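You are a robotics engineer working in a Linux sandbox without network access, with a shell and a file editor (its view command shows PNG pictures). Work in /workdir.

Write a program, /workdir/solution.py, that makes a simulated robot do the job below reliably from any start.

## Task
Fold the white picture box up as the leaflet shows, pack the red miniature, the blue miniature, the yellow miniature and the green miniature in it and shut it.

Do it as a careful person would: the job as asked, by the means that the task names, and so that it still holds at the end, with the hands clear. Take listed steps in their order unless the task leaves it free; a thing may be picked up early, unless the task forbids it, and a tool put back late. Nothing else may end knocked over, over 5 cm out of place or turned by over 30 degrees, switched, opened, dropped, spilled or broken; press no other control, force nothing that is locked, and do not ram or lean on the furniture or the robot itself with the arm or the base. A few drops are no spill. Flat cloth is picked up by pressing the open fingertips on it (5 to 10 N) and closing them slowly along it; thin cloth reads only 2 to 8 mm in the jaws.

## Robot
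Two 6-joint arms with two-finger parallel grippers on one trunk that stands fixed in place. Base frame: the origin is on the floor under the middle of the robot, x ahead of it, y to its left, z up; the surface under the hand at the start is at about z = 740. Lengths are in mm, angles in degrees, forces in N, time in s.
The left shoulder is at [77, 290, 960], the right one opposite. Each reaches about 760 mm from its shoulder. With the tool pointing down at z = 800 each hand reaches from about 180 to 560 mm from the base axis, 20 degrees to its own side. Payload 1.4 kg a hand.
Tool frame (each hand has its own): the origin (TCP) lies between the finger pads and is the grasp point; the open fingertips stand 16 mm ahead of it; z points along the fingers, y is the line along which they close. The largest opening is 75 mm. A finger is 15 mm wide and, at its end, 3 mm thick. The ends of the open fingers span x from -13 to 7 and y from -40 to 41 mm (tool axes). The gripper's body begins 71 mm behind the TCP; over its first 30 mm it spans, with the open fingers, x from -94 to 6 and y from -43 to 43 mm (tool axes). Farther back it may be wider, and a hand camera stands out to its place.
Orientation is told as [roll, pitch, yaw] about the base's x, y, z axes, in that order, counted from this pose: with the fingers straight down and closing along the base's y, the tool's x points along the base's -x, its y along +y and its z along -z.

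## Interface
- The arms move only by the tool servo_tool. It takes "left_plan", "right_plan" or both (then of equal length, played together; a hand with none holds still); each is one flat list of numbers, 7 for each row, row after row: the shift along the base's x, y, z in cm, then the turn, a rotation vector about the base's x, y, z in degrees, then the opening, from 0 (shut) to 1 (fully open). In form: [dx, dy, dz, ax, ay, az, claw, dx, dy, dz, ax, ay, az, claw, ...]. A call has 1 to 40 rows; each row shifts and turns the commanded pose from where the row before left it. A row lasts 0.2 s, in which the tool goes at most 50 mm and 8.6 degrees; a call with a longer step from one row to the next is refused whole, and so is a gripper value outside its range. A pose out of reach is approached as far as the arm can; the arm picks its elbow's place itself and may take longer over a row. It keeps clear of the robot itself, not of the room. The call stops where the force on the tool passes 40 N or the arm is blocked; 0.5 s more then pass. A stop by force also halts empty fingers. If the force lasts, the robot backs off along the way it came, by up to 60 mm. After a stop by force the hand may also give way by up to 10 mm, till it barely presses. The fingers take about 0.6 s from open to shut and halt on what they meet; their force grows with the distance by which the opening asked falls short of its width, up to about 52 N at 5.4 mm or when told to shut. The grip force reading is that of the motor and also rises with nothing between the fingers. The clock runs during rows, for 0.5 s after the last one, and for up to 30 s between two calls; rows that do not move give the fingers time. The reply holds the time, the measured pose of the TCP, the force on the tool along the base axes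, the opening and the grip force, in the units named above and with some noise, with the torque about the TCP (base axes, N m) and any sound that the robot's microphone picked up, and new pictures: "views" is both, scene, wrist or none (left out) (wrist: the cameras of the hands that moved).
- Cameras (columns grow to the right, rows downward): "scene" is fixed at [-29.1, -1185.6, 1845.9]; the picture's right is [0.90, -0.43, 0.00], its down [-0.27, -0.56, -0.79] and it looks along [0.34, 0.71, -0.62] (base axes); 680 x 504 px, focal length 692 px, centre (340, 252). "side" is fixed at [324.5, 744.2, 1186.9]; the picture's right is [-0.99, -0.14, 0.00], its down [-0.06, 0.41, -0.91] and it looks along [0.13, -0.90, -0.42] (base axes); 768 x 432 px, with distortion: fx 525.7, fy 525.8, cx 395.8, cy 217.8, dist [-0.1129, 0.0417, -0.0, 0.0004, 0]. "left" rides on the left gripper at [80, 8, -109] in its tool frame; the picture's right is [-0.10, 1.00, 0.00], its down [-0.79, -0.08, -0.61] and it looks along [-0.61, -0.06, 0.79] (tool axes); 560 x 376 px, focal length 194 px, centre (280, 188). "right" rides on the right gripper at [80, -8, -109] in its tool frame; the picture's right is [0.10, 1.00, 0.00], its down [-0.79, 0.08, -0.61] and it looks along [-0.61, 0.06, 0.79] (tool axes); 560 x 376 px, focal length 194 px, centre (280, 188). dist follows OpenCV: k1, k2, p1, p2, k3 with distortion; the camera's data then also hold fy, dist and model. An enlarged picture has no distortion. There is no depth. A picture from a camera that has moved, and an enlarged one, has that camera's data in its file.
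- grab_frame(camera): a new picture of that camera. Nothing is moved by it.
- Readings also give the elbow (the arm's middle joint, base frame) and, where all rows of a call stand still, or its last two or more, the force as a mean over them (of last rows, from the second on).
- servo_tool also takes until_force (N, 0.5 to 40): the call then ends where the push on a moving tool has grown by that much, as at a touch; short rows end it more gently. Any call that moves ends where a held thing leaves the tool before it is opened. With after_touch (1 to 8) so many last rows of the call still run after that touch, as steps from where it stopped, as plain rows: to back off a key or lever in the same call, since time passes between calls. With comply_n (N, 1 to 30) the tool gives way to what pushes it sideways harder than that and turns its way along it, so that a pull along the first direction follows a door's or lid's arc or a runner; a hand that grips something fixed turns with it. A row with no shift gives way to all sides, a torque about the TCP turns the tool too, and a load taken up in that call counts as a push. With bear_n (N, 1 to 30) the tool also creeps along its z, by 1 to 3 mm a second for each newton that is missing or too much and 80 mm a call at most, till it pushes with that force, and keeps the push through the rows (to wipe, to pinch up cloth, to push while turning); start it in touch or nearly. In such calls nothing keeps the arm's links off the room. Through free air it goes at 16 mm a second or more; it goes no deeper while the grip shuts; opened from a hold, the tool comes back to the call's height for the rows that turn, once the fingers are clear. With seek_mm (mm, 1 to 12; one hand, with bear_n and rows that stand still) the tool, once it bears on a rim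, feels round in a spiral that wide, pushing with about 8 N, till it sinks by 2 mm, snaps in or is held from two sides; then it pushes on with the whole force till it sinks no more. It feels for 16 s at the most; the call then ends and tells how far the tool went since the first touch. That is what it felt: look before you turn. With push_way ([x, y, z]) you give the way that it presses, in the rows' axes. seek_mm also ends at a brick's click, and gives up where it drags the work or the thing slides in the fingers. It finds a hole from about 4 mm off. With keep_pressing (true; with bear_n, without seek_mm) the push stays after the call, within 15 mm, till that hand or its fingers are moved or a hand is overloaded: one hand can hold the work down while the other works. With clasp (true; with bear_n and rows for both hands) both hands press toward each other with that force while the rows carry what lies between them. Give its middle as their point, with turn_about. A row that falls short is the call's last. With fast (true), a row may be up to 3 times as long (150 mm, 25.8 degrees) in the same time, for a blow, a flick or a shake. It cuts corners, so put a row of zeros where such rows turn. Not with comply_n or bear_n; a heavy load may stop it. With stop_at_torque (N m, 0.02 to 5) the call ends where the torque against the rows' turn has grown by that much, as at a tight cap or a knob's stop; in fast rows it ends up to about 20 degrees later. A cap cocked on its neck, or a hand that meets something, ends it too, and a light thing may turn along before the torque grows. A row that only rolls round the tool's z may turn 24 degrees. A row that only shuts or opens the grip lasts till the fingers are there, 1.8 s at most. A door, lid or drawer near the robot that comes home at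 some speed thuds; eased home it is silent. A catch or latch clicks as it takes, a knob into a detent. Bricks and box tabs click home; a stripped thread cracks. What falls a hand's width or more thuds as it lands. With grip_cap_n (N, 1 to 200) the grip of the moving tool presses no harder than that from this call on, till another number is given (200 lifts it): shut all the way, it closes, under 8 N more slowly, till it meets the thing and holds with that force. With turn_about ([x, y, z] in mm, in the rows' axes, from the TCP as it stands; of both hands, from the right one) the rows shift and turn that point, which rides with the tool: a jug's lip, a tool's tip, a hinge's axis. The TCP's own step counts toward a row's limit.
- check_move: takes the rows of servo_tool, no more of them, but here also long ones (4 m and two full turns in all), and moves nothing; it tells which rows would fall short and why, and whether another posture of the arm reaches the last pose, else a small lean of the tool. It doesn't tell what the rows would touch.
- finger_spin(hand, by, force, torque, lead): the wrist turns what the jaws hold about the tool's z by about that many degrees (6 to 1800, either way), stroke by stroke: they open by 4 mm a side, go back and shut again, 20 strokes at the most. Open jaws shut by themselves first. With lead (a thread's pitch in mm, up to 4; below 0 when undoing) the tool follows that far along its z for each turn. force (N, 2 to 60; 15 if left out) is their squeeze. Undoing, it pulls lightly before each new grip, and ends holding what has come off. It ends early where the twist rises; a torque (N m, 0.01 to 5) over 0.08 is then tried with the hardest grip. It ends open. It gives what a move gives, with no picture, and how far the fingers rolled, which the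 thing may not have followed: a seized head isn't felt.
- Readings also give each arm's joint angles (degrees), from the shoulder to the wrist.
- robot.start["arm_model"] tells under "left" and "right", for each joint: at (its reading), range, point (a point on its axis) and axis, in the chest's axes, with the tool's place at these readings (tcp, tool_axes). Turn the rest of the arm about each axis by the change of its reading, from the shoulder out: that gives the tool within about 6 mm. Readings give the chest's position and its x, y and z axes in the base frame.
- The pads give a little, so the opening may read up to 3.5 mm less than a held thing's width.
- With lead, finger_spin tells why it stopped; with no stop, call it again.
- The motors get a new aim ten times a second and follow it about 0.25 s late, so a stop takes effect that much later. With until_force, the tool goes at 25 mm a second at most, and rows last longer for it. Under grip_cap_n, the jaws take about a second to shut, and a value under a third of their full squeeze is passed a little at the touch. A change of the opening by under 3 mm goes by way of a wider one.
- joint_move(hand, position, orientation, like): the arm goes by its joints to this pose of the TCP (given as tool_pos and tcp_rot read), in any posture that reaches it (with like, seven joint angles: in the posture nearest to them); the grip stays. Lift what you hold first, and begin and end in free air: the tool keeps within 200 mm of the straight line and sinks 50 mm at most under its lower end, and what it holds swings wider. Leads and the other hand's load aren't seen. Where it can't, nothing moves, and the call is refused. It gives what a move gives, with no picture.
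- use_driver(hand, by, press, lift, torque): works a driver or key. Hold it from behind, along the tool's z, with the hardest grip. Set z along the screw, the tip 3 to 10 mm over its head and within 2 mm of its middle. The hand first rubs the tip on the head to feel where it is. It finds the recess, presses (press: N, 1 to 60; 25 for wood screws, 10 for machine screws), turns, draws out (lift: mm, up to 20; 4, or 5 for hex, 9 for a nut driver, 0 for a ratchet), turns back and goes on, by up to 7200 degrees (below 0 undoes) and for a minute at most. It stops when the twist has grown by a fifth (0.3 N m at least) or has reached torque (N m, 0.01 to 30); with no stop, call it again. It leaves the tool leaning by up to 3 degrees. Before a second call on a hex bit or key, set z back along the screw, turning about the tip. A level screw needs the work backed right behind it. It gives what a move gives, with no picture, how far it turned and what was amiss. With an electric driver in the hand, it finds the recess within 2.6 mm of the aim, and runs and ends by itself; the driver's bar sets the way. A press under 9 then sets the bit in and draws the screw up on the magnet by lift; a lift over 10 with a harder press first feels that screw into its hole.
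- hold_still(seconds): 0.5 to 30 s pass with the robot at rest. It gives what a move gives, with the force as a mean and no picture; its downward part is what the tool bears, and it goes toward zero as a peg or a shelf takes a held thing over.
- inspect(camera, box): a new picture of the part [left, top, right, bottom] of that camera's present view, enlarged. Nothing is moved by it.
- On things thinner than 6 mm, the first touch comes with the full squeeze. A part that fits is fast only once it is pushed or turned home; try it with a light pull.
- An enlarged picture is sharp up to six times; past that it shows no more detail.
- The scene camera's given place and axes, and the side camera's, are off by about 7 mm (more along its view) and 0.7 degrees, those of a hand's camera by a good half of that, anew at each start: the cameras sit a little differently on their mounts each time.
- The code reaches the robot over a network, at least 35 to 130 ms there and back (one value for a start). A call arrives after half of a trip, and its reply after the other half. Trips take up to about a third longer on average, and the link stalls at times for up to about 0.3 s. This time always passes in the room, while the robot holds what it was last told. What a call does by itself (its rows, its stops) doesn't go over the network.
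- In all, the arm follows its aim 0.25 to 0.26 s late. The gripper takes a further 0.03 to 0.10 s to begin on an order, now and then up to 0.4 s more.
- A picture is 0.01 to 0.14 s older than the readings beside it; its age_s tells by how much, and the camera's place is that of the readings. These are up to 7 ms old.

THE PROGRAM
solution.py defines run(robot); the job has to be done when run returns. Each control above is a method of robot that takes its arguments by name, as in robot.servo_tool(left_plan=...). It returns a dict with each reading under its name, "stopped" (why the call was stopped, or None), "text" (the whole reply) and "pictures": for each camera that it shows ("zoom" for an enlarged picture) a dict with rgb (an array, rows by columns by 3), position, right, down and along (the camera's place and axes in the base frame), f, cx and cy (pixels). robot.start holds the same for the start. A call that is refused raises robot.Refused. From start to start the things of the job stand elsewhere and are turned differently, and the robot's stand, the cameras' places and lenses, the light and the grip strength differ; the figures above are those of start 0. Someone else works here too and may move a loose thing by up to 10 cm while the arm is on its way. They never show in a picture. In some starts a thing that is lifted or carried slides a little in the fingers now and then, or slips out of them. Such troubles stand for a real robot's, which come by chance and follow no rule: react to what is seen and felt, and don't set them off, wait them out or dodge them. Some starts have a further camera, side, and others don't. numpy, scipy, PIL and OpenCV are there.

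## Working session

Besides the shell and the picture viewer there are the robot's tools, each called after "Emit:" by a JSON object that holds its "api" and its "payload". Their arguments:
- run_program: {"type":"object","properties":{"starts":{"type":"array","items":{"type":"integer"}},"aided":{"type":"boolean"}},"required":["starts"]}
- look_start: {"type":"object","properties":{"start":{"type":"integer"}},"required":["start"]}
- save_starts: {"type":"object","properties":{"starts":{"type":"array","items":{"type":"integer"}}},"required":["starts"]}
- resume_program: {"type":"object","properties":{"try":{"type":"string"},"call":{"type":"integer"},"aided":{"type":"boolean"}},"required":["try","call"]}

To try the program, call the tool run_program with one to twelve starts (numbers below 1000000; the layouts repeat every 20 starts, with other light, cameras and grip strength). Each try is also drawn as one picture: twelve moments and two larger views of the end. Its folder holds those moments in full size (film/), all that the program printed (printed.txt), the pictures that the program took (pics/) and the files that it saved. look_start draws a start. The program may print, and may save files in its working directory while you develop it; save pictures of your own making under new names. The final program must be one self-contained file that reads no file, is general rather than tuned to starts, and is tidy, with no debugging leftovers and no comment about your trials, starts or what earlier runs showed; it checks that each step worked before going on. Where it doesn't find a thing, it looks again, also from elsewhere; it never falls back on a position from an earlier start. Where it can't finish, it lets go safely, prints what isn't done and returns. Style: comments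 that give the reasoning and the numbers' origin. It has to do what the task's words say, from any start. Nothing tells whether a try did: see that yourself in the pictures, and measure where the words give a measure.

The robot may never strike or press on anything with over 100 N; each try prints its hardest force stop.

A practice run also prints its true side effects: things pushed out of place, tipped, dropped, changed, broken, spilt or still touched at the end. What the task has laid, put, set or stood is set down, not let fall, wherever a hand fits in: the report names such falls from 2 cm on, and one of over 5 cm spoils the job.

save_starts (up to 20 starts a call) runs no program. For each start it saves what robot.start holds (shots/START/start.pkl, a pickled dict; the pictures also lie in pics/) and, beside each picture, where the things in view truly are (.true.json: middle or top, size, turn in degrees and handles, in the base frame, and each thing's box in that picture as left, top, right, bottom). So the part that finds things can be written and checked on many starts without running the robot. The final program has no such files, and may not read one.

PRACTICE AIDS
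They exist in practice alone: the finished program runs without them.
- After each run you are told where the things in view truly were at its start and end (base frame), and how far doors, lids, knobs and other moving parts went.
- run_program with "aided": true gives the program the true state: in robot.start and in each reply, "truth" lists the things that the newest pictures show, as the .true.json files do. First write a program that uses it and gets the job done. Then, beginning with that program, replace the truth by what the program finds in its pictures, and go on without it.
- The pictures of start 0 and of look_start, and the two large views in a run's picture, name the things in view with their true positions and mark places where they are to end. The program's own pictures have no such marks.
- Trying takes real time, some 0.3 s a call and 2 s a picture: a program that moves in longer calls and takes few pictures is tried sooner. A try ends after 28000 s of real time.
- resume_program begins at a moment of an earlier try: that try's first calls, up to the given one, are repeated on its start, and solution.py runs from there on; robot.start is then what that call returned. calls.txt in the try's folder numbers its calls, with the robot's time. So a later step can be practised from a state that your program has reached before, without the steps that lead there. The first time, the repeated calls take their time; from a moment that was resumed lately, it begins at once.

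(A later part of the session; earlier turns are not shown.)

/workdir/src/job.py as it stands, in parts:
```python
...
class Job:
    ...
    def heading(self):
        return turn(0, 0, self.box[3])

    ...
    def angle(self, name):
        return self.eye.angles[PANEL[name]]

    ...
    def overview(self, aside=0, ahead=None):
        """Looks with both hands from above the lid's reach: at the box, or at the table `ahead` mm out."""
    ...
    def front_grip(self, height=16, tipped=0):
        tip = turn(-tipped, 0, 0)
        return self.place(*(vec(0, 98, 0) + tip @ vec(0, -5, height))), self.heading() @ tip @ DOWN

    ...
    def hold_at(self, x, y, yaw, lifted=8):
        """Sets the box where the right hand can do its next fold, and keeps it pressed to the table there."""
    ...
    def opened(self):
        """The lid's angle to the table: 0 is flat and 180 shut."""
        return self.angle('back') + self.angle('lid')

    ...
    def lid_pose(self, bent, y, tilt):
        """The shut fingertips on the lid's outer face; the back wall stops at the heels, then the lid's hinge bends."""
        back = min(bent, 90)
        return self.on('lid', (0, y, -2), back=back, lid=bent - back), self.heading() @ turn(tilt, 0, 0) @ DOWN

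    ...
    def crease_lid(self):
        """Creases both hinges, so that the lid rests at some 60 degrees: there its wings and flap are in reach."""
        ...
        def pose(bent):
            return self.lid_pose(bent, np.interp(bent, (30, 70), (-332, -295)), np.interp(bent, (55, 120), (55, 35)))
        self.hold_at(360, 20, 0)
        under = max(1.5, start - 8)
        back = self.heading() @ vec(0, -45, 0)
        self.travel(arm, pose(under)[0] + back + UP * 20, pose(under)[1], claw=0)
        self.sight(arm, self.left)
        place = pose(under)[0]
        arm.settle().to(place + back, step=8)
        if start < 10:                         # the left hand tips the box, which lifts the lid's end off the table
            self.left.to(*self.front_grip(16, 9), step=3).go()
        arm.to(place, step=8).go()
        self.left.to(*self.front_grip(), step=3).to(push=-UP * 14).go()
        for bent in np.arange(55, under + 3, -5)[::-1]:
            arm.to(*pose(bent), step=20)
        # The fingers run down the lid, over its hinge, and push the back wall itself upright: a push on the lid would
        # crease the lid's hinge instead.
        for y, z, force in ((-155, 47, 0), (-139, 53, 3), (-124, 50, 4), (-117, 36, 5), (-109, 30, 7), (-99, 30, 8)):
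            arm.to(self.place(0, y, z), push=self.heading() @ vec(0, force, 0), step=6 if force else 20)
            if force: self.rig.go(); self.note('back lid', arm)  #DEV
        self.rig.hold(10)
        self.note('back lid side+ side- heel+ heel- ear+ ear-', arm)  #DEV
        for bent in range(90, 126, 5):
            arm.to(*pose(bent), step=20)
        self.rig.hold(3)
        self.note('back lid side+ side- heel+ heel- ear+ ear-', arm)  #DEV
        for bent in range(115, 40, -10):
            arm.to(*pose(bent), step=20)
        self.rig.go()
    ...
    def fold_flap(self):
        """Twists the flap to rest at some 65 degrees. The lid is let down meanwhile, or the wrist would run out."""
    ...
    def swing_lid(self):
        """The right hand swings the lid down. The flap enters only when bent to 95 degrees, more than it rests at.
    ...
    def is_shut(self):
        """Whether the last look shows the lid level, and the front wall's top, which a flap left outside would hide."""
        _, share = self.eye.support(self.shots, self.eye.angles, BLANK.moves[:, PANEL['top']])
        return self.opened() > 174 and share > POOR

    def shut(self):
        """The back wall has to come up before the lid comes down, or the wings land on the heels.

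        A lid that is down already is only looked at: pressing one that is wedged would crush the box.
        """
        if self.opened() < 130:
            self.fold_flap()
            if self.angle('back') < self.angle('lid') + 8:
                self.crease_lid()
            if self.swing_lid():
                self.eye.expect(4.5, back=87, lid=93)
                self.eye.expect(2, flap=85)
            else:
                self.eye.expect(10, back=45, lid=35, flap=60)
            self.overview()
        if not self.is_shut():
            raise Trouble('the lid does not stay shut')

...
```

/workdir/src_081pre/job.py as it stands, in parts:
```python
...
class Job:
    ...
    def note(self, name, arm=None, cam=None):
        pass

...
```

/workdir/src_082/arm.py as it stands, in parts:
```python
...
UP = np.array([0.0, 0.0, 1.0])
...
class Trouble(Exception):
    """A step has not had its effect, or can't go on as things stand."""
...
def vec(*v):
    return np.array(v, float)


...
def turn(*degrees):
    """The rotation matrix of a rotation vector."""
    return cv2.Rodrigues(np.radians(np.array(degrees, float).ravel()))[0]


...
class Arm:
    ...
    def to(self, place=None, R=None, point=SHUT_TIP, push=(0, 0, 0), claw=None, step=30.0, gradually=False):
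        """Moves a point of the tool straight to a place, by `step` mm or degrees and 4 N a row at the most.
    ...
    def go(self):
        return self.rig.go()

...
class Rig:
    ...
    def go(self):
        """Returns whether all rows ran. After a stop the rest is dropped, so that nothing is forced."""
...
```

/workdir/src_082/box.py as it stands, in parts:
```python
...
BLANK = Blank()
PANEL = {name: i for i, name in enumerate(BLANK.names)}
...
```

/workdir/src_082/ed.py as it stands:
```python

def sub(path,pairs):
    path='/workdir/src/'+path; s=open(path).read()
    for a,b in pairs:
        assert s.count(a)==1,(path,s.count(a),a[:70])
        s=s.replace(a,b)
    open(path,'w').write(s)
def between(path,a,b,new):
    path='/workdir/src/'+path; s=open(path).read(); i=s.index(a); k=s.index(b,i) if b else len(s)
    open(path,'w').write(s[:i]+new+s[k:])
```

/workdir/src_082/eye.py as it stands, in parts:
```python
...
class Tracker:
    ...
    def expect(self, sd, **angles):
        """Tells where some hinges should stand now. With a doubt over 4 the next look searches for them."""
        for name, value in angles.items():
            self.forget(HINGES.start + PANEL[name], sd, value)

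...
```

```bash
cd /workdir && sed -n 1,415p src/arm.py
```

```text
"""Folds the white picture box as its leaflet shows, packs the four miniatures and shuts it.

The hand cameras track a jointed model of the blank. The same fit tells how far each arm truly stands from its
readings, so the fingers are placed relative to the card as it is seen. Every step reads the hinge angles from the
model first, does what is still missing, and checks the result by sight, by the jaws' opening or by the tabs' click.

Lengths are in mm, angles in degrees and forces in N. Points "of the box" are in its own frame: the origin is under
the middle of its base, x runs to the far side, y to the front wall (the robot's left) and z up.
"""
import copy
import re

import cv2
import numpy as np
from scipy.spatial.transform import Rotation

# ---------------------------------------------------------------------------------------------------------------------
# The arms
# ---------------------------------------------------------------------------------------------------------------------

UP = np.array([0.0, 0.0, 1.0])
DOWN = np.diag([-1.0, 1.0, -1.0])          # the tool's axes with the fingers straight down
SPAN = 75.0                                # the largest opening
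SHUT_TIP = np.array([0.0, 0.0, 16.0])      # midway between the fingertips, in tool axes
JOINTS = [0, 1, 3, 4, 5, 6]                # the third of the seven joint readings is fixed

# The soft joints, shoulder to wrist, as identified from ordered against read joint angles. A joint stops FRICTION
# short in the way it moves and SAG low under the arm's weight; its link trails the motor by BACKLASH (all degrees).
FRICTION = np.array([0.26, 0.68, 0.48, 0.47, 0.41, 0.35])
SAG = np.array([0.04, -0.40, 0.20, -0.08, -0.06, 0.09])
BACKLASH = np.array([0.15, 0.06, 0.04, 0.06, 0.05, 0.03])
STIFFNESS = np.array([80.0, 80.0, 80.0, 10.0, 10.0, 10.0])      # N m per radian

# Balls (x, y, z, radius; tool axes) that cover a finger, with y counted from its pad, and the body with its camera.
FINGER_BALLS = [(0, 2, 10, 6), (-8, 4, -10, 12), (-13, 10, -42, 19), (-50, 8, -50, 19), (-13, 10, -78, 20),
                (-75, 10, -78, 20)]
HAND_BALLS = [(-45, 0, -85, 34), (-45, 0, -115, 34), (0, 0, -125, 12), (25, 0, -125, 12), (50, 0, -125, 12),
              (85, 0, -118, 22)]
HAND = 2 * len(FINGER_BALLS) + len(HAND_BALLS) + 2              # so many balls reach up to and include the wrist


class Trouble(Exception):
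    """A step has not had its effect, or can't go on as things stand."""


class Unreachable(Trouble):
    """The arm has no posture for a pose."""


def vec(*v):
    return np.array(v, float)


def sin(degrees):
    return np.sin(np.radians(degrees))


def cos(degrees):
    return np.cos(np.radians(degrees))


def turn(*degrees):
    """The rotation matrix of a rotation vector."""
    return cv2.Rodrigues(np.radians(np.array(degrees, float).ravel()))[0]


def turn_of(R):
    """The rotation vector of a rotation matrix."""
    return np.degrees(cv2.Rodrigues(R)[0].ravel())


def between(a, b, shifted, turned):
    """The pose that lies these shares of the shift and of the turn from pose a to pose b."""
    return a[0] + (b[0] - a[0]) * shifted, turn(turn_of(b[1] @ a[1].T) * turned) @ a[1]


def stride(a, b):
    """How many rows it takes from pose a to pose b, keeping just under the 50 mm and 8.6 degrees of a row."""
    return max(np.linalg.norm(b[0] - a[0]) / 48, np.linalg.norm(turn_of(b[1] @ a[1].T)) / 8.4)


def gap(a, b):
    """The least distance between two sets of balls."""
    return (np.linalg.norm(a[:, None, :3] - b[:, :3], axis=2) - a[:, 3:] - b[:, 3]).min()


class Chain:
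    """The kinematics of one arm, from the robot's own arm model."""

    def __init__(self, model, chest):
        self.at = np.array(model['at'])[JOINTS]
        self.points = np.array(model['point'])[JOINTS] + chest
        axes = np.array(model['axis'])[JOINTS]
        self.axes = axes / np.linalg.norm(axes, axis=1)[:, None]
        self.limits = np.array(model['range'])[JOINTS]
        self.tcp = np.array(model['tcp']) + chest
        self.tool = Rotation.from_matrix(np.array(model['tool_axes']).T).as_matrix()
        self.wrist = self.tool.T @ (self.points[4] - self.tcp)

    def frames(self, q):
        """The tool's place and axes, and each joint's axis and a point on it."""
        R, t = np.eye(3), np.zeros(3)
        axes, points = np.empty((6, 3)), np.empty((6, 3))
        for i in range(6):
            axes[i], points[i] = R @ self.axes[i], R @ self.points[i] + t
            R = R @ turn(self.axes[i] * (q[i] - self.at[i]))
            t = points[i] - R @ self.points[i]
        return R @ self.tcp + t, R @ self.tool, axes, points

    def pose(self, q):
        return self.frames(q)[:2]

    def solve(self, p, R, q):
        """The posture near q that reaches a pose, by damped least squares. A turn counts at a hand's length."""
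        q = np.array(q, float)
        for _ in range(40):
            now, Rnow, axes, points = self.frames(q)
            miss = np.r_[p - now, np.radians(turn_of(R @ Rnow.T)) * 200]
            if np.abs(miss).max() < 0.02:
                return q
            J = np.vstack([np.cross(axes, now - points).T, axes.T * 200])
            step = np.degrees(np.linalg.solve(J.T @ J + 25 * np.eye(6), J.T @ miss))
            q += step * min(1.0, 25 / np.abs(step).max())
        raise Unreachable('no posture reaches %s' % np.round(p))

    def inverse(self, p, R):
        """The elbow-up posture for a pose: the search begins with the shoulder turned toward the wrist."""
        wrist = p + R @ self.wrist
        away = wrist - self.points[0]
        home = self.tcp + self.tool @ self.wrist - self.points[0]
        bearing = np.degrees(np.arctan2(away[1], away[0]) - np.arctan2(home[1], home[0]))
        q = vec(self.at[0] + bearing * np.sign(self.axes[0][2]), 30, 70, 60, 90, 0)
        _, R0, axes, _ = self.frames(q)
        q[5] = np.clip(turn_of(R @ R0.T) @ axes[5], -118, 118)
        q = self.solve(p, R, q)
        q[5] = (q[5] + 180) % 360 - 180
        if self.room(q) < 2:
            raise Unreachable('a joint would pass its limit at %s' % np.round(p))
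        return q

    def balls(self, q, opening):
        """Balls that cover the fingers, the hand, the wrist and the forearm, in that order."""
        p, R, _, joints = self.frames(q)
        hand = [(x, side * (opening / 2 + y), z, r) for side in (1, -1) for x, y, z, r in FINGER_BALLS] + HAND_BALLS
        hand = np.array(hand, float)
        hand[:, :3] = hand[:, :3] @ R.T + p
        arm = [[*joints[4], 47], [*joints[3], 55]]
        arm += [[*(joints[3] + (joints[2] - joints[3]) * s), 38] for s in np.linspace(0.2, 1, 6)]
        return np.vstack([hand, arm])

    def room(self, q):
        """How far the tightest joint is from its limit."""
        return min((q - self.limits[:, 0]).min(), (self.limits[:, 1] - q).min())


class Arm:
    """Queues rows that put the true fingertips where they are wanted, pushing with a wanted force.

    The joints are springs, so an order is the wanted posture, less the reading's error that the cameras have found,
    plus sag, friction and the deflection that yields the push. Nothing moves before go().
    """

    def __init__(self, rig, name):
        self.rig, self.name, self.own = rig, name, 1 if name == 'left' else -1
        self.chain = Chain(rig.reply['arm_model'][name], np.array(rig.reply['chest position']))
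        self.claw = min(SPAN, rig.reply[name + '_opening'])
        self.error = lambda q: np.zeros(6)      # true less read joint angles; the tracker supplies it
        self.slip = np.zeros(6)                 # the way in which each joint has last moved, -1 to 1
        self.resync()

    def resync(self):
        """Starts afresh from the reading, as the robot's own command does after a stop."""
        self.command = self.reading()
        self.q = self.joints()                  # the joint readings to be expected after the queued rows
        self.push = np.zeros(3)
        self.rows = []

    def reading(self):
        r = self.rig.reply
        R = Rotation.from_euler('xyz', r[self.name + '_tcp_rot'], degrees=True).as_matrix() @ DOWN
        return np.array(r[self.name + '_tool_pos']), R

    def joints(self):
        """The joint readings, refined by the tool's pose, which is read more finely."""
        return self.chain.solve(*self.reading(), np.array(self.rig.reply[self.name + '_joint angles'])[JOINTS])

    def opening(self):
        return self.rig.reply[self.name + '_opening']

    def grip(self):
        return self.rig.reply[self.name + '_grasp_force']

    def force(self):
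        return np.array(self.rig.reply[self.name + '_force'])

    def true(self, q):
        return q + self.error(q) - BACKLASH * self.slip

    def pose(self):
        """Where the tool truly is."""
        return self.chain.pose(self.true(self.joints()))

    def goal(self):
        """Where the tool is meant to be after the queued rows."""
        return self.chain.pose(self.true(self.q))

    def at(self, point=SHUT_TIP):
        p, R = self.pose()
        return p + R @ point

    def posture(self, place, R, point=SHUT_TIP):
        return self.chain.inverse(np.asarray(place, float) - R @ point, R)

    def last(self):
        return self.rows[-1][:2] if self.rows else self.command

    def add(self, p, R, point, push, claw):
        """Queues one small step to the true pose p, R, with a point of the tool pushing."""
        before = self.true(self.q)
        wanted = self.chain.solve(p, R, before)
        self.slip = np.clip(self.slip + (wanted - before) / 0.12, -1, 1)
        q = self.q + wanted - before
        q += wanted - self.true(q)
        _, _, axes, points = self.chain.frames(q)
        torque = np.cross(axes, p + R @ point - points) @ push / 1000
        aim = q + SAG + FRICTION * self.slip + np.degrees(torque / STIFFNESS)
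        if min(self.chain.room(q), self.chain.room(aim) + 2) < -2:
            raise Unreachable('a joint of the %s arm would pass its limit' % self.name)
        aim = np.clip(aim, self.chain.limits[:, 0] + 0.5, self.chain.limits[:, 1] - 0.5)
        ends = self.last(), self.chain.pose(aim)
        n = int(stride(*ends)) + 1
        self.rows += [(*between(*ends, s, s), claw) for s in np.arange(1, n + 1) / n]
        self.q, self.push, self.claw = q, push, claw
        self.rig.planned(self, q, aim)  #DEV

    def to(self, place=None, R=None, point=SHUT_TIP, push=(0, 0, 0), claw=None, step=30.0, gradually=False):
        """Moves a point of the tool straight to a place, by `step` mm or degrees and 4 N a row at the most.

        What is left out stays as it is, except for the push, which is then taken off.
        """
        p0, R0 = self.goal()
        start = p0 + R0 @ point
        place = start if place is None else np.asarray(place, float)
        R = R0 if R is None else R
        swing = turn_of(R @ R0.T)
        push0, push = self.push, np.asarray(push, float)
        claw0, claw = self.claw, self.claw if claw is None else claw
        n = int(max(np.linalg.norm(place - start) / step, np.linalg.norm(swing) / min(7.0, step),
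                    np.linalg.norm(push - push0) / 4)) + 1
        for s in np.arange(1, n + 1) / n:
            Rs = turn(swing * s) @ R0
            self.add(start + (place - start) * s - Rs @ point, Rs, point, push0 + (push - push0) * s,
                     claw0 + (claw - claw0) * s if gradually else claw)
        return self

    def swing(self, q1, claw):
        """Moves to a posture along a straight line in the joint angles, which can't run into a joint's limit."""
        q0 = self.true(self.q)
        reach = np.linalg.norm(self.chain.pose(q1)[0] - self.goal()[0])
        n = int(max(np.abs(q1 - q0).max() / 5.0, reach / 35)) + 1
        for s in np.arange(1, n + 1) / n:
            self.add(*self.chain.pose(q0 + (q1 - q0) * s), SHUT_TIP, np.zeros(3), claw)
        return self

    def wait(self, rows, claw=None):
        self.claw = self.claw if claw is None else claw
        self.rows += [(*self.last(), self.claw)] * rows
        return self

    def go(self):
        return self.rig.go()

    def settle(self):
        """In free air: makes the next rows take up whatever the arm still stands off its goal."""
        p, R = self.chain.pose(self.joints())
        wanted, Rwanted = self.chain.pose(self.q)
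        self.command = self.command[0] + p - wanted, self.command[1] @ Rwanted.T @ R
        return self

    def lack(self, point):
        """In touch: the further push that would bring a point of the tool to its goal, if the load gives 1 mm/N."""
        p, R, axes, points = self.chain.frames(self.joints())
        wanted, Rwanted = self.chain.pose(self.q)
        J = np.cross(axes, p + R @ point - points).T
        give = J / STIFFNESS @ J.T / 1000 + np.eye(3)
        return np.linalg.solve(give, wanted + Rwanted @ point - p - R @ point)

    def insist(self, times):
        """Leans on, by 4 N at the most, where a light load holds the fingertips back."""
        for _ in range(times):
            self.to(push=np.clip(self.push + 0.8 * self.lack(SHUT_TIP), -4, 4)).wait(2).go()

    def plan(self):
        """The poses of the next call, from the present command on, and its rows as servo_tool takes them."""
        poses, numbers = [self.command], []
        for p, R, claw in self.rows[:40]:
            share = 1 / max(1, stride(poses[-1], (p, R)))
            poses.append(between(poses[-1], (p, R), share, share))
            (p0, R0), (p1, R1) = poses[-2:]
            numbers += [*(p1 - p0) / 10, *turn_of(R1 @ R0.T), np.clip(claw / SPAN, 0, 1)]
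        return poses, [float(number) for number in numbers]

    def played(self, poses, text):
        """Drops the rows that have run. If the last fell short, the rest keeps 8 mm farther from what barred it."""
        short = re.search(self.name + r' hand out of reach(.*?)short by ([\d.]+) mm and ([\d.]+) degrees', text)
        self.command, self.rows = poses[-1], self.rows[len(poses) - 1:]
        if short:
            (p0, R0), (p1, R1) = poses[-2:]
            sizes = np.linalg.norm(p1 - p0), np.linalg.norm(turn_of(R1 @ R0.T))
            misses = float(short[2]), float(short[3])
            shares = [1 - miss / max(size, miss, 1e-6) for miss, size in zip(misses, sizes)]
            self.command = between(*poses[-2:], *shares)
            away = 8 * vec('body' in short[1], self.own * ('other arm' in short[1]), 0)
            self.rows = [(p + away, R, claw) for p, R, claw in self.rows]


class Rig:
    """Plays the queued rows of both arms together and keeps the newest readings."""

    def __init__(self, robot):
        self.robot, self.reply, self.clicks = robot, robot.start, 0
        self.left, self.right = Arm(self, 'left'), Arm(self, 'right')

    def go(self):
        """Returns whether all rows ran. After a stop the rest is dropped, so that nothing is forced."""
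        arms = [arm for arm in (self.left, self.right) if arm.rows]
        count = max([len(arm.rows) for arm in arms], default=0)
        for arm in arms:
            arm.wait(count - len(arm.rows))
        while any(arm.rows for arm in arms):
            plans = {arm: arm.plan() for arm in arms}
            try:
                self.reply = self.robot.servo_tool(**{arm.name + '_plan': plans[arm][1] for arm in arms})
            except self.robot.Refused as refusal:
                for arm in arms:
                    arm.q, arm.push, arm.rows = arm.joints(), np.zeros(3), []
                raise Trouble('a move was refused: %s' % refusal)
            text = self.reply['text']
            self.clicks += text.count('click')
            if self.reply['stopped']:
                for arm in arms:
                    arm.resync()
                return False
            short = re.search(r'out of reach.*?row (\d+)', text)      # a row that falls short is the call's last
            for arm in arms:
                arm.played(plans[arm][0][:int(short[1]) + 1 if short else None], text)
        return True

    def hold(self, seconds):
        self.go()
        self.reply = self.robot.hold_still(seconds=seconds)
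    def planned(self, arm, q, aim): pass  #DEV


# What a free move keeps to: its distance from the card, the other arm and the table, the least x of a low hand (the
# robot's trunk) and, negated, the greatest x.
MARGINS = vec(25, 50, 40, 170, -640)
SWEEP = vec(6, 6, 5, 3.5, 3, 1.8)          # about how far a degree of each joint moves the hand


class Route:
    """Finds a way through free air for one arm; the robot itself keeps clear of nothing in the room."""

    def __init__(self, arm, other, things, opening):
        self.arm, self.things, self.opening = arm, things, opening
        self.other = other.chain.balls(other.true(other.q), other.claw)

    def clearance(self, q):
        balls = self.arm.chain.balls(q, self.opening)
        x, bottom = balls[:, 0], balls[:, 2] - balls[:, 3]
        return vec(gap(balls[:HAND], self.things), gap(balls, self.other), bottom.min() - TABLE,
                   (x - balls[:, 3] + np.maximum(0, bottom - 880) * 2)[:HAND].min(), -(x + balls[:, 3]).max())

    def slack(self, path, ends, enough):
        """By how much a path breaks the margins at worst. Near its ends it may be as tight as they are themselves."""
        worst = 0.0
        for a, b in zip(path, path[1:]):
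            n = int(np.linalg.norm((b - a) * SWEEP) / 18) + 1
            for q in np.linspace(a, b, n + 1)[1:]:
                needs = [clear - 4 + 0.1 * np.linalg.norm((q - end) * SWEEP) for end, clear in ends]
                worst = min(worst, (self.clearance(q) - np.min([MARGINS, *needs], 0)).min())
                if worst < enough:
                    return worst
        return worst

    def find(self, goal):
        """The postures of the shortest clear path, else of the clearest: direct, backed off at its ends, or bent."""
        chain, start = self.arm.chain, self.arm.true(self.arm.q)
        ends = [(q, self.clearance(q)) for q in (start, goal)]
        chance = np.random.default_rng(0)

        def stray(q, size):
            return np.clip(q + chance.normal(size=6) * size / SWEEP, chain.limits[:, 0] + 6, chain.limits[:, 1] - 6)

        def backed(q, by):
            p, R = chain.pose(q)
            try:
                return stray(chain.solve(p - R[:, 2] * by / 2 + (0, 0, by / 2), R, q), 0)
            except Unreachable:
                return q
        paths = [[start, goal]]
        for by in (25, 50, 90):
            first, last = backed(start, by), backed(goal, by)
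            paths += [[start, first, goal], [start, last, goal], [start, first, last, goal]]
            paths += [[start, first, stray((first + last) / 2, size), last, goal] for size in np.linspace(30, 140, 60)]
        paths.sort(key=lambda path: np.linalg.norm(np.diff(path, axis=0) * SWEEP, axis=1).sum())
        best, most = None, -np.inf
        for path in paths:
            slack = self.slack(path, ends, most)
            if slack > most:
                best, most = path, slack
            if most >= 0:
                break
        self.most = most  #DEV
        return best[1:]
```

```bash
cd /workdir && for f in $(grep -l "40 N" runs/0[78]*/log.txt); do awk -v f=$f '/^==/{s=$2" "$3} /40 N/{print f, s, $2,$3,$4,$5,$6}' $f; done | sed 's/runs\///; s/\/log.txt//' | tail -40; for s in 168 171; do cat runs/083_start$s/printed.txt | head; grep -v -E "servo_tool$|grab_frame$|hold_still$" runs/083_start$s/calls.txt | head; done
```

```text
074_start22 find_board #9 434 row 3 (left hand):
075_start41 find_board #9 104 row 2 (left hand):
075_start42 find_board #9 20 row 4 (right hand):
075_start44 pack #383 459 row 2 (right hand):
075_start47 find_board #9 104 row 4 (right hand):
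075_start48 find_board #9 19 row 5 (left hand):
075_start49 find_board #9 189 row 10 (right hand):
075_start51 find_board #9 104 row 2 (left hand):
076_start53 fold_near_side #176 312 row 3 (left hand):
076_start54 fold_near_side #111 162 row 2 (left hand):
076_start55 find_board #9 23 row 2 (right hand):
076_start55 fold_front #215 271 row 18 (left hand):
076_start56 find_board #9 19 row 4 (right hand):
076_start56 find_board #9 124 row 3 (right hand):
076_start56 find_board #9 135 row 3 (right hand):
076_start56 find_board #9 146 row 4 (right hand):
076_start56 find_board #9 183 row 4 (right hand):
076_start56 find_board #9 227 row 3 (right hand):
076_start57 fold_front #243 305 row 14 (left hand):
076_start58 fold_front #244 307 row 15 (left hand):
076_start61 fold_front #250 319 row 17 (left hand):
076_start62 find_board #9 20 row 5 (right hand):
076_start63 find_board #9 51 row 12 (left hand):
076_start63 find_board #9 4 25) F(-4 -2 27)
076_start63 fold_near_side #234 245 row 15 (right hand):
077_start66 find_board #9 178 row 4 (left hand):
077_start75 find_board #9 34 row 4 (left hand):
077_start76 pack #424 456 row 8 (left hand):
077_start78 find_board #9 21 row 6 (left hand):
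077_start81 fold_near_side #158 205 row 3 (left hand):
077_start82 fold_near_side #96 142 row 2 (left hand):
080_start101 find_board #9 19 row 6 (right hand):
080_start104 find_board #9 175 row 1 (left hand):
080_start108 find_board #9 19 row 5 (left hand):
080_start110 find_board #9 19 row 5 (left hand):
081_start114 find_board #9 92 row 1 (left hand):
081_start114 fold_near_side #109 160 row 3 (left hand):
081_start115 find_board #9 34 row 4 (left hand):
086_start164 raise_lid #268 280 row 3 (right hand):
The box is folded, packed and shut.
The box is folded, packed and shut.
```

```bash
cd /workdir && for f in runs/08[01]*/log.txt; do echo -n "$(basename $(dirname $f)) "; awk '/^== raise_lid/{p=1} /^== fold_near_wing/{p=0} p&&/back=/{printf "%s %s %s%s%s%s | ", $1,$2,$(NF-7),$(NF-6),",",$(NF-5)","$(NF-4)}' $f | cut -c1-150; awk '/^== shut/{p=1} /^== pack/{q=1} q&&!p&&match($0,/back=[0-9]+/){b=substr($0,RSTART,RLENGTH)} END{}' $f; echo; done | grep -v '^$'
```

```text
080_start100 back=72 lid=42 e(-0,8,11) | 
080_start101 back=82 lid=29 e(-3,9,10) | 
080_start102 back=77 lid=39 e(-3,10,9) | 
080_start103 back=82 lid=30 e(-3,9,10) | 
080_start104 back=82 lid=33 e(-3,9,8) | 
080_start105 back=79 lid=34 e(-3,8,10) | 
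080_start106 back=67 lid=51 e(-2,8,9) | 
080_start107 
080_start108 back=79 lid=35 e(-1,11,11) | 
080_start109 back=82 lid=28 e(-2,8,8) | 
080_start110 
080_start111 back=81 lid=30 e(-2,9,8) | 
081_start112 back=80 lid=33 e(-0,9,9) | 
081_start113 back=78 lid=34 e(-1,9,10) | 
081_start114 back=82 lid=29 e(-3,8,8) | 
081_start115 back=79 lid=36 e(-3,9,7) | 
081_start116 back=81 lid=30 e(-2,8,8) | 
081_start117 back=75 lid=40 e(-1,10,9) | 
081_start118 back=75 lid=40 e(-2,8,9) | 
081_start119 back=82 lid=31 e(-3,9,9) | 
081_start140 back=83 lid=30 e(-1,8,8) | 
081_start145 back=82 lid=29 e(-3,10,9) | 
081_start149 back=86 lid=30 e(-3,8,7) | 
081_start150 back=74 lid=41 e(-2,10,9) | 
```

```bash
cd /workdir && for f in runs/08[012]*/log.txt runs/077*/log.txt; do echo -n "$(basename $(dirname $f)) "; awk '/== shut/{p=1} p&&/^    back=/{match($0,/e \([^)]*\)/); printf "%s %s %s | ", $1,$2,substr($0,RSTART+2,RLENGTH-2)}' $f | cut -c1-170; echo; done | grep back
```

```text
080_start100 back=24? lid=74 (0 4 -1) | back=86 lid=91 (1 -4 -8) | back=87 lid=95 (-0 -6 -7) | 
080_start101 back=91 lid=74 (-0 0 -2) | back=86 lid=92 (1 -8 -9) | back=87 lid=95 (-0 -9 -6) | 
080_start102 back=91 lid=74 (-2 0 -1) | back=86 lid=91 (-1 -7 -8) | back=87 lid=95 (-3 -8 -7) | 
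080_start103 back=91 lid=74 (1 2 -2) | back=86 lid=92 (2 -6 -8) | back=87 lid=95 (1 -3 -5) | 
080_start104 back=91 lid=74 (1 -1 -1) | back=86 lid=91 (3 -8 -7) | back=87 lid=95 (3 -10 -5) | 
080_start105 back=91 lid=74 (-0 2 0) | back=86 lid=91 (1 -6 -7) | back=87 lid=95 (-2 -8 -6) | 
080_start106 back=85 lid=81 (2 -2 -3) | back=86 lid=91 (3 -9 -8) | back=87 lid=95 (2 -10 -6) | 
080_start108 back=91 lid=74 (-1 4 -1) | back=86 lid=91 (0 -4 -9) | back=87 lid=95 (-3 -2 -6) | 
080_start109 back=91 lid=74 (-1 3 -1) | back=86 lid=91 (1 -6 -8) | back=87 lid=95 (-1 -8 -6) | 
080_start111 back=91 lid=74 (-1 -1 -3) | back=86 lid=91 (2 -10 -8) | back=87 lid=95 (2 -9 -7) | 
081_start112 back=91 lid=74 (-2 3 -1) | back=86 lid=91 (-1 -4 -8) | back=87 lid=95 (-3 -1 -6) | 
081_start113 back=91 lid=74 (-1 1 -1) | back=86 lid=92 (0 -8 -10) | back=87 lid=95 (-1 -9 -7) | 
081_start114 back=91 lid=74 (-1 -1 -3) | back=87 lid=92 (1 -9 -10) | back=87 lid=95 (-0 -10 -6) | 
081_start115 back=91 lid=74 (-1 -1 -3) | back=86 lid=91 (1 -7 -8) | back=88 lid=95 (1 -7 -7) | 
081_start117 back=91 lid=74 (-1 1 -1) | back=86 lid=91 (0 -6 -8) | back=87 lid=95 (-0 -7 -7) | 
081_start118 back=91 lid=74 (-1 1 -2) | back=86 lid=91 (0 -7 -9) | back=87 lid=95 (-1 -9 -8) | 
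081_start119 back=91 lid=74 (0 1 -1) | back=86 lid=91 (2 -6 -7) | back=88 lid=94 (-1 -6 -6) | 
081_start140 back=29? lid=74 (1 3 -2) | back=86 lid=91 (1 -5 -9) | back=87 lid=95 (-1 -6 -7) | 
081_start145 back=91 lid=74 (-1 2 -1) | back=86 lid=91 (-0 -5 -8) | back=87 lid=95 (-3 -8 -6) | 
081_start149 back=91 lid=75 (-1 2 -2) | back=86 lid=92 (1 -7 -9) | back=87 lid=95 (-3 -3 -6) | 
081_start150 back=91 lid=74 (1 1 -2) | back=86 lid=92 (2 -8 -9) | back=87 lid=95 (-1 -8 -6) | 
082_start116 back=91 lid=74 (1 2 -2) | back=86 lid=91 (2 -6 -9) | back=87 lid=95 (-2 -3 -7) | 
077_start69 back=91 lid=75 (1 -0 -3) | back=86 lid=92 (2 -9 -10) | back=87 lid=95 (-0 -10 -6) | 
077_start72 back=91 lid=74 (-0 1 -3) | back=86 lid=92 (0 -7 -10) | back=87 lid=95 (-1 -9 -7) | 
077_start75 back=91 lid=74 (1 -1 -2) | back=86 lid=91 (2 -9 -9) | back=87 lid=95 (2 -9 -7) | 
077_start76 back=91 lid=73 (0 2 -2) | back=86 lid=91 (1 -6 -10) | back=87 lid=95 (-3 -8 -8) | 
077_start77 back=91 lid=74 (-0 0 -2) | back=86 lid=91 (1 -7 -8) | back=87 lid=95 (-0 -8 -6) | 
077_start78 back=91 lid=74 (0 1 -3) | back=86 lid=91 (1 -8 -9) | back=87 lid=95 (-0 -10 -8) | 
077_start79 back=91 lid=74 (-3 2 -2) | back=86 lid=92 (-2 -6 -9) | back=87 lid=95 (-5 -7 -6) | 
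077_start80 back=30? lid=74 (2 3 -2) | back=86 lid=91 (2 -5 -9) | back=87 lid=95 (-1 -7 -7) | 
077_start81 back=91 lid=73 (0 3 0) | back=86 lid=91 (1 -5 -8) | back=87 lid=95 (-1 -7 -6) | 
077_start82 back=91 lid=74 (-4 -1 -1) | back=86 lid=90 (-4 -7 -7) | back=87 lid=95 (-7 -10 -7) | 
```

```bash
cd /workdir && cat > /tmp/e1.py <<'EOF'
import sys; sys.path.insert(0,'/tmp')
from ed import *
sub('job.py',[
("""            return self.lid_pose(bent, np.interp(bent, (30, 70), (-332, -295)), np.interp(bent, (55, 120), (55, 35)))
        self.hold_at(360, 20, 0)
        under = max(1.5, start - 8)
""","""            return self.lid_pose(bent, np.interp(bent, (30, 70), (end, -295)), np.interp(bent, (55, 120), (55, 35)))
        end = -332 if self.angle('flap') < 30 else -305      # under the flap, as long as that is flat
        self.hold_at(360, 20, 0)
        under = max(2.3, start - 8)            # keeps the fingertips 7 mm off the table
"""),
("""        arm.to(place, step=8).go()
        self.left.to(*self.front_grip(), step=3).to(push=-UP * 14).go()
        for bent in np.arange(55, under + 3, -5)[::-1]:
""","""        clear = arm.to(place, step=8).go()
        self.left.to(*self.front_grip(), step=3).to(push=-UP * 14).go()
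        if not clear:
            raise Trouble('the fingers do not get under the lid')
        for bent in np.arange(55, under + 3, -5)[::-1]:
"""),
("""        # The fingers run down the lid, over its hinge, and push the back wall itself upright: a push on the lid would
        # crease the lid's hinge instead.
        for y, z, force in ((-155, 47, 0), (-139, 53, 3), (-124, 50, 4), (-117, 36, 5), (-109, 30, 7), (-99, 30, 8)):
            arm.to(self.place(0, y, z), push=self.heading() @ vec(0, force, 0), step=6 if force else 20)
            if force: self.rig.go(); self.note('back lid', arm)  #DEV
""","""        # The fingers run down the lid to where the back wall's hinge has twice the lever of the lid's. From there they
        # spiral outward, for friction toward the lid's hinge would crease that one instead.
        for bent, radius, force in ((39, 75, 0), (57, 78, 3), (74, 80, 4), (88, 83, 4), (98, 85, 4)):
            swung = turn(-bent, 0, 0)
            place = self.place(*(BLANK.pivot[PANEL['back']] + swung @ (0, -radius, 0)))
            arm.to(place, push=self.heading() @ swung @ UP * force, step=8 if force else 20)
            self.rig.go(); self.note('back lid', arm)  #DEV
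"""),
("""        if self.opened() < 130:
            self.fold_flap()
            if self.angle('back') < self.angle('lid') + 8:
                self.crease_lid()
            if self.swing_lid():
                self.eye.expect(4.5, back=87, lid=93)
                self.eye.expect(2, flap=85)
            else:
                self.eye.expect(10, back=45, lid=35, flap=60)
            self.overview()
        if not self.is_shut():
""","""        if self.opened() < 130:
            self.fold_flap()
            if not self.swing_lid():
                self.eye.expect(10, back=45, lid=35, flap=60)
                self.overview()
                self.crease_lid()
                raise Trouble('the lid meets a wall')
            self.eye.expect(4.5, back=87, lid=93)
            self.eye.expect(2, flap=85)
            self.overview()
        if not self.is_shut():
"""),
])
EOF
python3 /tmp/e1.py; grep -n "pivot" src/box.py | head; python3 - <<'EOF'
exec(open('/workdir/src/arm.py').read()+open('/workdir/src/box.py').read())
print(BLANK.pivot[PANEL['back']], turn(-57,0,0)@(0,-78,0), turn(-57,0,0)@UP)
EOF
sed -n 1,110p src/box.py
```

```text
54:        self.pivot = np.array([[*p[2], CARD / 2] for p in panels])
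84:            root = (o @ axis)[np.argsort((o - self.pivot[i, :2]) @ (-axis[1], axis[0]))[:2]]
86:                yield self.parent[i], self.pivot[i, :2] + axis * s, [*axis, 0], i
111:            t[i] = t[k] + (R[k] - R[i]) @ self.pivot[i]
[  0.  -96.5   1.4] [  0.         -42.48184473  65.4163043 ] [0.         0.83867057 0.54463904]


# ---------------------------------------------------------------------------------------------------------------------
# The blank, and how a camera sees it
# ---------------------------------------------------------------------------------------------------------------------

TABLE = 740.0
CARD = 2.8                                 # the card's thickness


def mirrored(half):
    return half + [(-x, y) for x, y in half[::-1]]


def flipped(outline, side):
    return [(side * x, y) for x, y in outline]


def blank_panels():
    """Each panel's name, parent, a point of its hinge, the way it runs out from there, and its outline when flat.

    The sizes are measured on pictures of the flat blank. '+' is far from the robot and '-' near. The front wall is
    double: 'front' outside, the narrow 'top', and 'inner' with the two tabs. The ears at the back are called heels.
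    """
    panels = [('base', None, (0, 0), (0, 1), mirrored([(91.5, -96.5), (91.5, 96.5)])),
              ('front', 'base', (0, 96.5), (0, 1), mirrored([(92.5, 96.5), (92.5, 135.7)])),
              ('top', 'front', (0, 135.7), (0, 1), mirrored([(88.3, 135.7), (88.3, 142.6)])),
              ('inner', 'top', (0, 142.6), (0, 1),
               mirrored([(88.3, 142.6), (85.5, 179), (67.5, 179), (65.5, 182), (34.5, 182), (32.5, 179)])),
              ('back', 'base', (0, -96.5), (0, -1), mirrored([(91.5, -135.5), (91.5, -96.5)])),
              ('lid', 'back', (0, -135.5), (0, -1), mirrored([(87.5, -318.4), (87.5, -135.5)])),
              ('flap', 'lid', (0, -318.4), (0, -1), mirrored([(70.5, -351), (82, -318.4)]))]
    for side, mark in ((1, '+'), (-1, '-')):
        panels += [
            ('side' + mark, 'base', (side * 91.5, 0), (side, 0),
             flipped([(91.5, -93.5), (130.5, -93.5), (130.5, 93.5), (91.5, 93.5)], side)),
            ('ear' + mark, 'side' + mark, (0, 93.5), (0, 1),
             flipped([(94.5, 93.5), (128.5, 93.5), (128.5, 123.5), (118.5, 143.5), (94.5, 143.5)], side)),
            ('heel' + mark, 'side' + mark, (0, -93.5), (0, -1),
             flipped([(94.5, -93.5), (128.5, -93.5), (128.5, -120), (118.5, -140), (94.5, -140)], side)),
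            ('wing' + mark, 'lid', (side * 87.5, 0), (side, 0),
             flipped([(87.5, -142), (95, -144.2), (103, -150.8), (111, -161.5), (118, -176), (118, -302),
                      (87.5, -313)], side))]
    return panels


class Blank:
    """A tree of stiff panels on hinges, with sample points along every line that can show in a picture."""

    def __init__(self):
        panels = blank_panels()
        self.names = [p[0] for p in panels]
        self.parent = [self.names.index(p[1]) if p[1] else -1 for p in panels]
        self.pivot = np.array([[*p[2], CARD / 2] for p in panels])
        self.axis = np.array([[p[3][1], -p[3][0], 0] for p in panels], float)
        outlines = [np.array(p[4], float) for p in panels]
        self.outline = [o if cv2.contourArea(o.astype(np.float32), True) > 0 else o[::-1] for o in outlines]
        self.moves = np.eye(len(panels), dtype=bool)        # [panel, hinge]: whether the hinge moves the panel
        for i, parent in enumerate(self.parent):
            if parent >= 0:
                self.moves[i] |= self.moves[parent]
        self.moves[:, 0] = False
        cuts, creases = list(self.cuts()), list(self.creases())
        self.cut, self.hinge = len(cuts), [crease[3] for crease in creases]
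        self.owner, self.spot, self.along = (np.array([sample[k] for sample in cuts + creases]) for k in range(3))
        self.dots = [self.grid(i) for i in range(len(panels))]

    def cuts(self):
        """Panel, place and direction, every 4 mm along the cut edges and round the two slots for the tabs."""
        slots = [(0, vec((x - 18, 87.7), (x - 18, 92.3), (x + 18, 92.3), (x + 18, 87.7))) for x in (-50, 50)]
        for i, o in [*enumerate(self.outline), *slots]:
            for a, b in zip(o, np.roll(o, -1, 0)):
                n = max(1, round(np.linalg.norm(b - a) / 4))
                way = (b - a) / np.linalg.norm(b - a)
                for s in (np.arange(n) + 0.5) / n:
                    beyond = a + (b - a) * s + vec(way[1], -way[0]) * 1.2
                    if not any(self.covers(k, beyond[None])[0] for k in range(len(self.names)) if k != i):
                        yield i, a + (b - a) * s, [*way, 0]

    def creases(self):
        """Parent panel, place, direction and hinge, every 6 mm along the creases."""
        for i, o in list(enumerate(self.outline))[1:]:
            axis = self.axis[i, :2]
            root = (o @ axis)[np.argsort((o - self.pivot[i, :2]) @ (-axis[1], axis[0]))[:2]]
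            for s in np.arange(root.min() + 3, root.max(), 6):
                yield self.parent[i], self.pivot[i, :2] + axis * s, [*axis, 0], i

    def grid(self, i):
        """Points all over a panel, closer together than the margin that a route keeps from them."""
        low, high = self.outline[i].min(0) + 0.1, self.outline[i].max(0) - 0.1
        x, y = np.meshgrid(*[np.linspace(a, b, int((b - a) / 18) + 2) for a, b in zip(low, high)])
        dots = np.c_[x.ravel(), y.ravel(), np.full(x.size, CARD / 2)]
        return dots[self.covers(i, dots[:, :2])]

    def covers(self, i, xy):
        """Which points lie inside a panel's outline."""
        a = self.outline[i]
        b = np.roll(a, -1, 0)
        x, y = xy[:, :1], xy[:, 1:2]
        crosses = (a[:, 1] > y) != (b[:, 1] > y)
        at = a[:, 0] + (y - a[:, 1]) * (b[:, 0] - a[:, 0]) / (b[:, 1] - a[:, 1] + 1e-9)
        return (crosses & (x < at)).sum(1) % 2 == 1

    def frames(self, pose, angles):
        """For each panel, the turn and shift from the flat blank to the room, with the base at x, y, z, yaw."""
        R, t = np.empty((len(self.names), 3, 3)), np.empty((len(self.names), 3))
        R[0], t[0] = turn(0, 0, pose[3]), pose[:3]
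        for i in range(1, len(self.names)):
            k = self.parent[i]
            R[i] = R[k] @ turn(self.axis[i] * angles[i])
```

```bash
cd /workdir && ./mk 164 083 raise_lid
```

```text
resume try 083_start164 call 268
dry ok
  PICK right 30 (585 -31)
     o47.0 g0 e (-10 -8 -9) F (0 0 0)
  PICK left 27 (596 50)
     o47.0 g0 e (-11 7 -12) F (1 1 -0)
  PICK left 21 (607 131)
     o47.0 g0 e (-8 6 -8) F (1 1 -0)
    back=-0 lid=0 flap=-99? wing+=0 wing-=-99? o3.0 g15 e (4 4 -2) F (0 0 0)
    back=-0 lid=0 flap=-99? wing+=0 wing-=-99? o3.0 g15 e (3 1 -4) F (0 0 0)
    back=-0 lid=0 flap=-99? wing+=0 wing-=-99? o3.0 g15 e (-11 -21 -34) F (0 0 0)
    back=-0 lid=0 flap=-99? wing+=0 wing-=-99? o3.0 g15 e (-19 -42 -52) F (0 0 0)
WARN ('stand', 'right', ('fold_near_wing', 'fold_wing', 'grip_edge')) 157
WARN ('armcard', 'right', ('fold_flap',)) -22
```

Emit:
{"api": "resume_program", "payload": {"try": "083_start164", "call": 268, "aided": true}}

```text
start 164: the program ran to its end; ended at 891 s after 160 calls; force stops 0; side effects: none; picture: runs/087_start164/film.png
truly, at the start (base frame, mm): white picture box middle [328.0, 4.0, 741.0], turned 170.0 degrees; red miniature middle [573.0, -113.0, 754.0], turned 85.0 degrees; white picture box inside top [327.0, 3.0, 743.0], turned 170.0 degrees; blue miniature middle [585.0, -31.0, 754.0], turned 80.0 degrees; yellow miniature middle [596.0, 50.0, 754.0], turned 83.0 degrees; green miniature middle [607.0, 131.0, 754.0], turned 79.0 degrees; white picture box front wall middle [347.0, 119.0, 741.0], turned to -0.0 degrees (shut 90.0, open 0.0); white picture box wall top middle [351.0, 142.0, 741.0], turned to 0.0 degrees (shut 90.0, open 0.0); white picture box inner wall middle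 [355.0, 164.0, 741.0], turned to 0.0 degrees (shut 90.0, open 0.0); white picture box right front ear middle [238.0, 139.0, 741.0], turned to 0.0 degrees (shut 90.0, open 0.0); white picture box right back ear middle [199.0, -91.0, 741.0], turned to 0.0 degrees (shut 90.0, open 0.0); white picture box back wall middle [308.0, -110.0, 741.0], turned to -0.0 degrees (shut 90.0, open 0.0); white picture box right side middle [218.0, 23.0, 741.0], turned to 0.0 degrees (shut 90.0, open 0.0); white picture box left front ear middle [457.0, 101.0, 741.0], turned to 0.0 degrees (shut 90.0, open 0.0); white picture box right lid wing middle [188.0, -205.0, 741.0], turned to 0.0 degrees (shut 90.0, open 0.0); white picture box lid middle [289.0, -220.0, 741.0], turned to 0.0 degrees (shut 90.0, open 0.0)
truly, at the end (base frame, mm): white picture box middle [382.0, 9.0, 741.0], turned 180.0 degrees; red miniature middle [420.0, -25.0, 751.0], turned 92.0 degrees; white picture box inside top [382.0, 8.0, 743.0], turned 180.0 degrees; blue miniature middle [342.0, -26.0, 751.0], turned 93.0 degrees; yellow miniature middle [421.0, 43.0, 751.0], turned 86.0 degrees; green miniature middle [341.0, 46.0, 751.0], turned 86.0 degrees; white picture box lid flap middle [381.0, -196.0, 936.0], turned to 65.4 degrees (shut 90.0, open 0.0); white picture box lid middle [381.0, -163.0, 843.0], turned to 29.8 degrees (shut 90.0, open 0.0); white picture box right lid wing middle [293.0, -151.0, 853.0], turned to 84.9 degrees (shut 90.0, open 0.0); white picture box left lid wing middle [470.0, -152.0, 853.0], turned to 84.6 degrees (shut 90.0, open 0.0); white picture box wall top middle [383.0, 103.0, 781.0], turned to 87.5 degrees (shut 90.0, open 0.0); white picture box inner wall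 middle [383.0, 99.0, 762.0], turned to 91.5 degrees (shut 90.0, open 0.0); white picture box front wall middle [383.0, 106.0, 761.0], turned to 89.2 degrees (shut 90.0, open 0.0); white picture box right front ear middle [315.0, 103.0, 761.0], turned to 89.5 degrees (shut 90.0, open 0.0); white picture box back wall middle [382.0, -104.0, 752.0], turned to 32.3 degrees (shut 90.0, open 0.0); white picture box right back ear middle [312.0, -83.0, 761.0], turned to 91.7 degrees (shut 90.0, open 0.0)
truly, parts that move: white picture box front wall turns from 90 (shut) to 0 (open) degrees: -0 at the start, -0 to 90.6 on the way, 89.2 at the end; white picture box wall top turns from 90 (shut) to 0 (open) degrees: 0 at the start, 0 to 90.2 on the way, 87.5 at the end; white picture box inner wall turns from 90 (shut) to 0 (open) degrees: 0 at the start, 0 to 92.3 on the way, 91.5 at the end; white picture box right front ear turns from 90 (shut) to 0 (open) degrees: 0 at the start, 0 to 90 on the way, 89.5 at the end; white picture box right back ear turns from 90 (shut) to 0 (open) degrees: 0 at the start, 0 to 110.6 on the way, 91.7 at the end; white picture box back wall turns from 90 (shut) to 0 (open) degrees: -0 at the start, -0.6 to 75.3 on the way, 32.3 at the end; white picture box right side turns from 90 (shut) to 0 (open) degrees: 0 at the start, 0 to 89.1 on the way, 89.1 at the end; white picture box left front ear turns from 90 (shut) to 0 (open) degrees: 0 at the start, 0 to 89.5 on the way, 89.5 at the end
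Trouble: the front wall is not in the fingers.
```

```bash
cd /workdir; cut -c1-170 runs/087_start164/log.txt | grep -v "PICK\|in box\|^ [rgby](" 
```

```text
== raise_lid #268 15:25:40 t=543
v000 #271 l 0.77 (377 -3 0) off(-5 8 1) top=90 inner=89 front=89 side+=89 side-=89 heel+=88 heel-=91 
v002 #275 lr 0.80 (361 18 -0)  ear-=90 
v004 #278 rl 0.80 (362 18 -0)   
    back=12 lid=47 o0.0 g42 e (-1 -0 -0) F (3 -3 0)
    back=24 lid=57 o0.0 g42 e (-2 3 2) F (4 -3 -2)
    back=41 lid=58 o0.0 g42 e (-2 4 2) F (4 -2 -3)
    back=55 lid=57 o0.0 g43 e (-3 5 2) F (1 -3 -2)
    back=64 lid=57 o0.0 g42 e (-4 4 1) F (-0 -2 -1)
    back=67 lid=53 side+=89? side-=89? heel+=88 heel-=91 ear+=-99? ear-=90 o0.0 g42 e (-4 4 1) F (-0 -3 -1)
    back=67? lid=57 side+=89 side-=89 heel+=88? heel-=91? ear+=-99? ear-=90 o0.0 g42 e (-1 -1 0) F (-3 -3 0)
v006 #300 rl 0.81 (362 21 0)  back=32 
== fold_near_wing #300 15:28:29 t=598
v008 #303 lr 0.83 (343 64 -19)   
v009 #305 r 0.73 (344 67 -20)  lid=25 
    back=32? lid=25 flap=-9 wing-=148 o2.0 g55 e (-2 1 -1) F (2 1 1)
v011 #314 rl 0.85 (341 66 -20)   
== fold_far_wing #314 15:30:59 t=648
v012 #316 r 0.73 (341 69 -22)   
    back=31? lid=24 flap=-13 wing+=145 o2.2 g55 e (-2 -11 -3) F (5 -0 2)
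v014 #325 rl 0.83 (337 67 -22)   
== fold_flap #325 15:32:57 t=688
v016 #328 lr 0.76 (335 20 20) off(-3 8 2)  
v017 #330 r 0.77 (334 22 20)  wing-=87 
    back=32? lid=25 flap=112 o2.0 g55 e (-2 -3 1) F (1 -1 3)
v019 #338 rl 0.76 (334 21 20)  flap=66 back=21 
== pack #338 15:34:24 t=722
v021 #341 lr 0.83 (418 -3 0)   ERR flap-5
v023 #346 lr 0.79 (417 -4 -0)  wing+=87 
v024 #349 r 0.91 (417 -4 -0)  ear+=90 
     o48.8 g54 e (-1 -0 1) F (-1 -1 5)
v026 #362 r 0.82 (415 -5 0)   
     o48.8 g54 e (0 1 1) F (-2 -2 7)
v028 #374 l 0.85 (418 -5 0)   
     o48.8 g54 e (-0 -2 3) F (-4 4 6)
v030 #386 l 0.85 (417 -7 -1) off(-3 9 1)  
     o49.1 g54 e (0 1 2) F (-0 -0 6)
v033 #399 lr 0.79 (416 -4 0)   ERR flap+5
v034 #402 l 0.81 (418 -4 -0)   ERR flap+5
v036 #406 lr 0.76 (377 -0 1)  inner=92 ERR flap+5
v038 #411 lr 0.91 (377 -2 0)   ERR flap+6
    back=72 lid=63 flap=66 wing+=84 wing-=84 o0.0 g38 e (3 -6 23) F (-4 -10 12)
v040 #419 lr 0.81 (374 4 2) off(-8 -6 2) lid=31 back=34 ERR flap-14 lid+52 back+58
v041 #422 l 0.78 (377 10 1) off(-5 -0 1)  ERR back+58 flap-13
TROUBLE #423 Trouble('the front wall is not in the fingers') ['shut', 'shut', 'crease_lid', 'hold_at']
v043 #428 lr 0.74 (375 11 1)   ERR flap-13 lid+55 wing-+6 back+59
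== end #428 15:40:04
```

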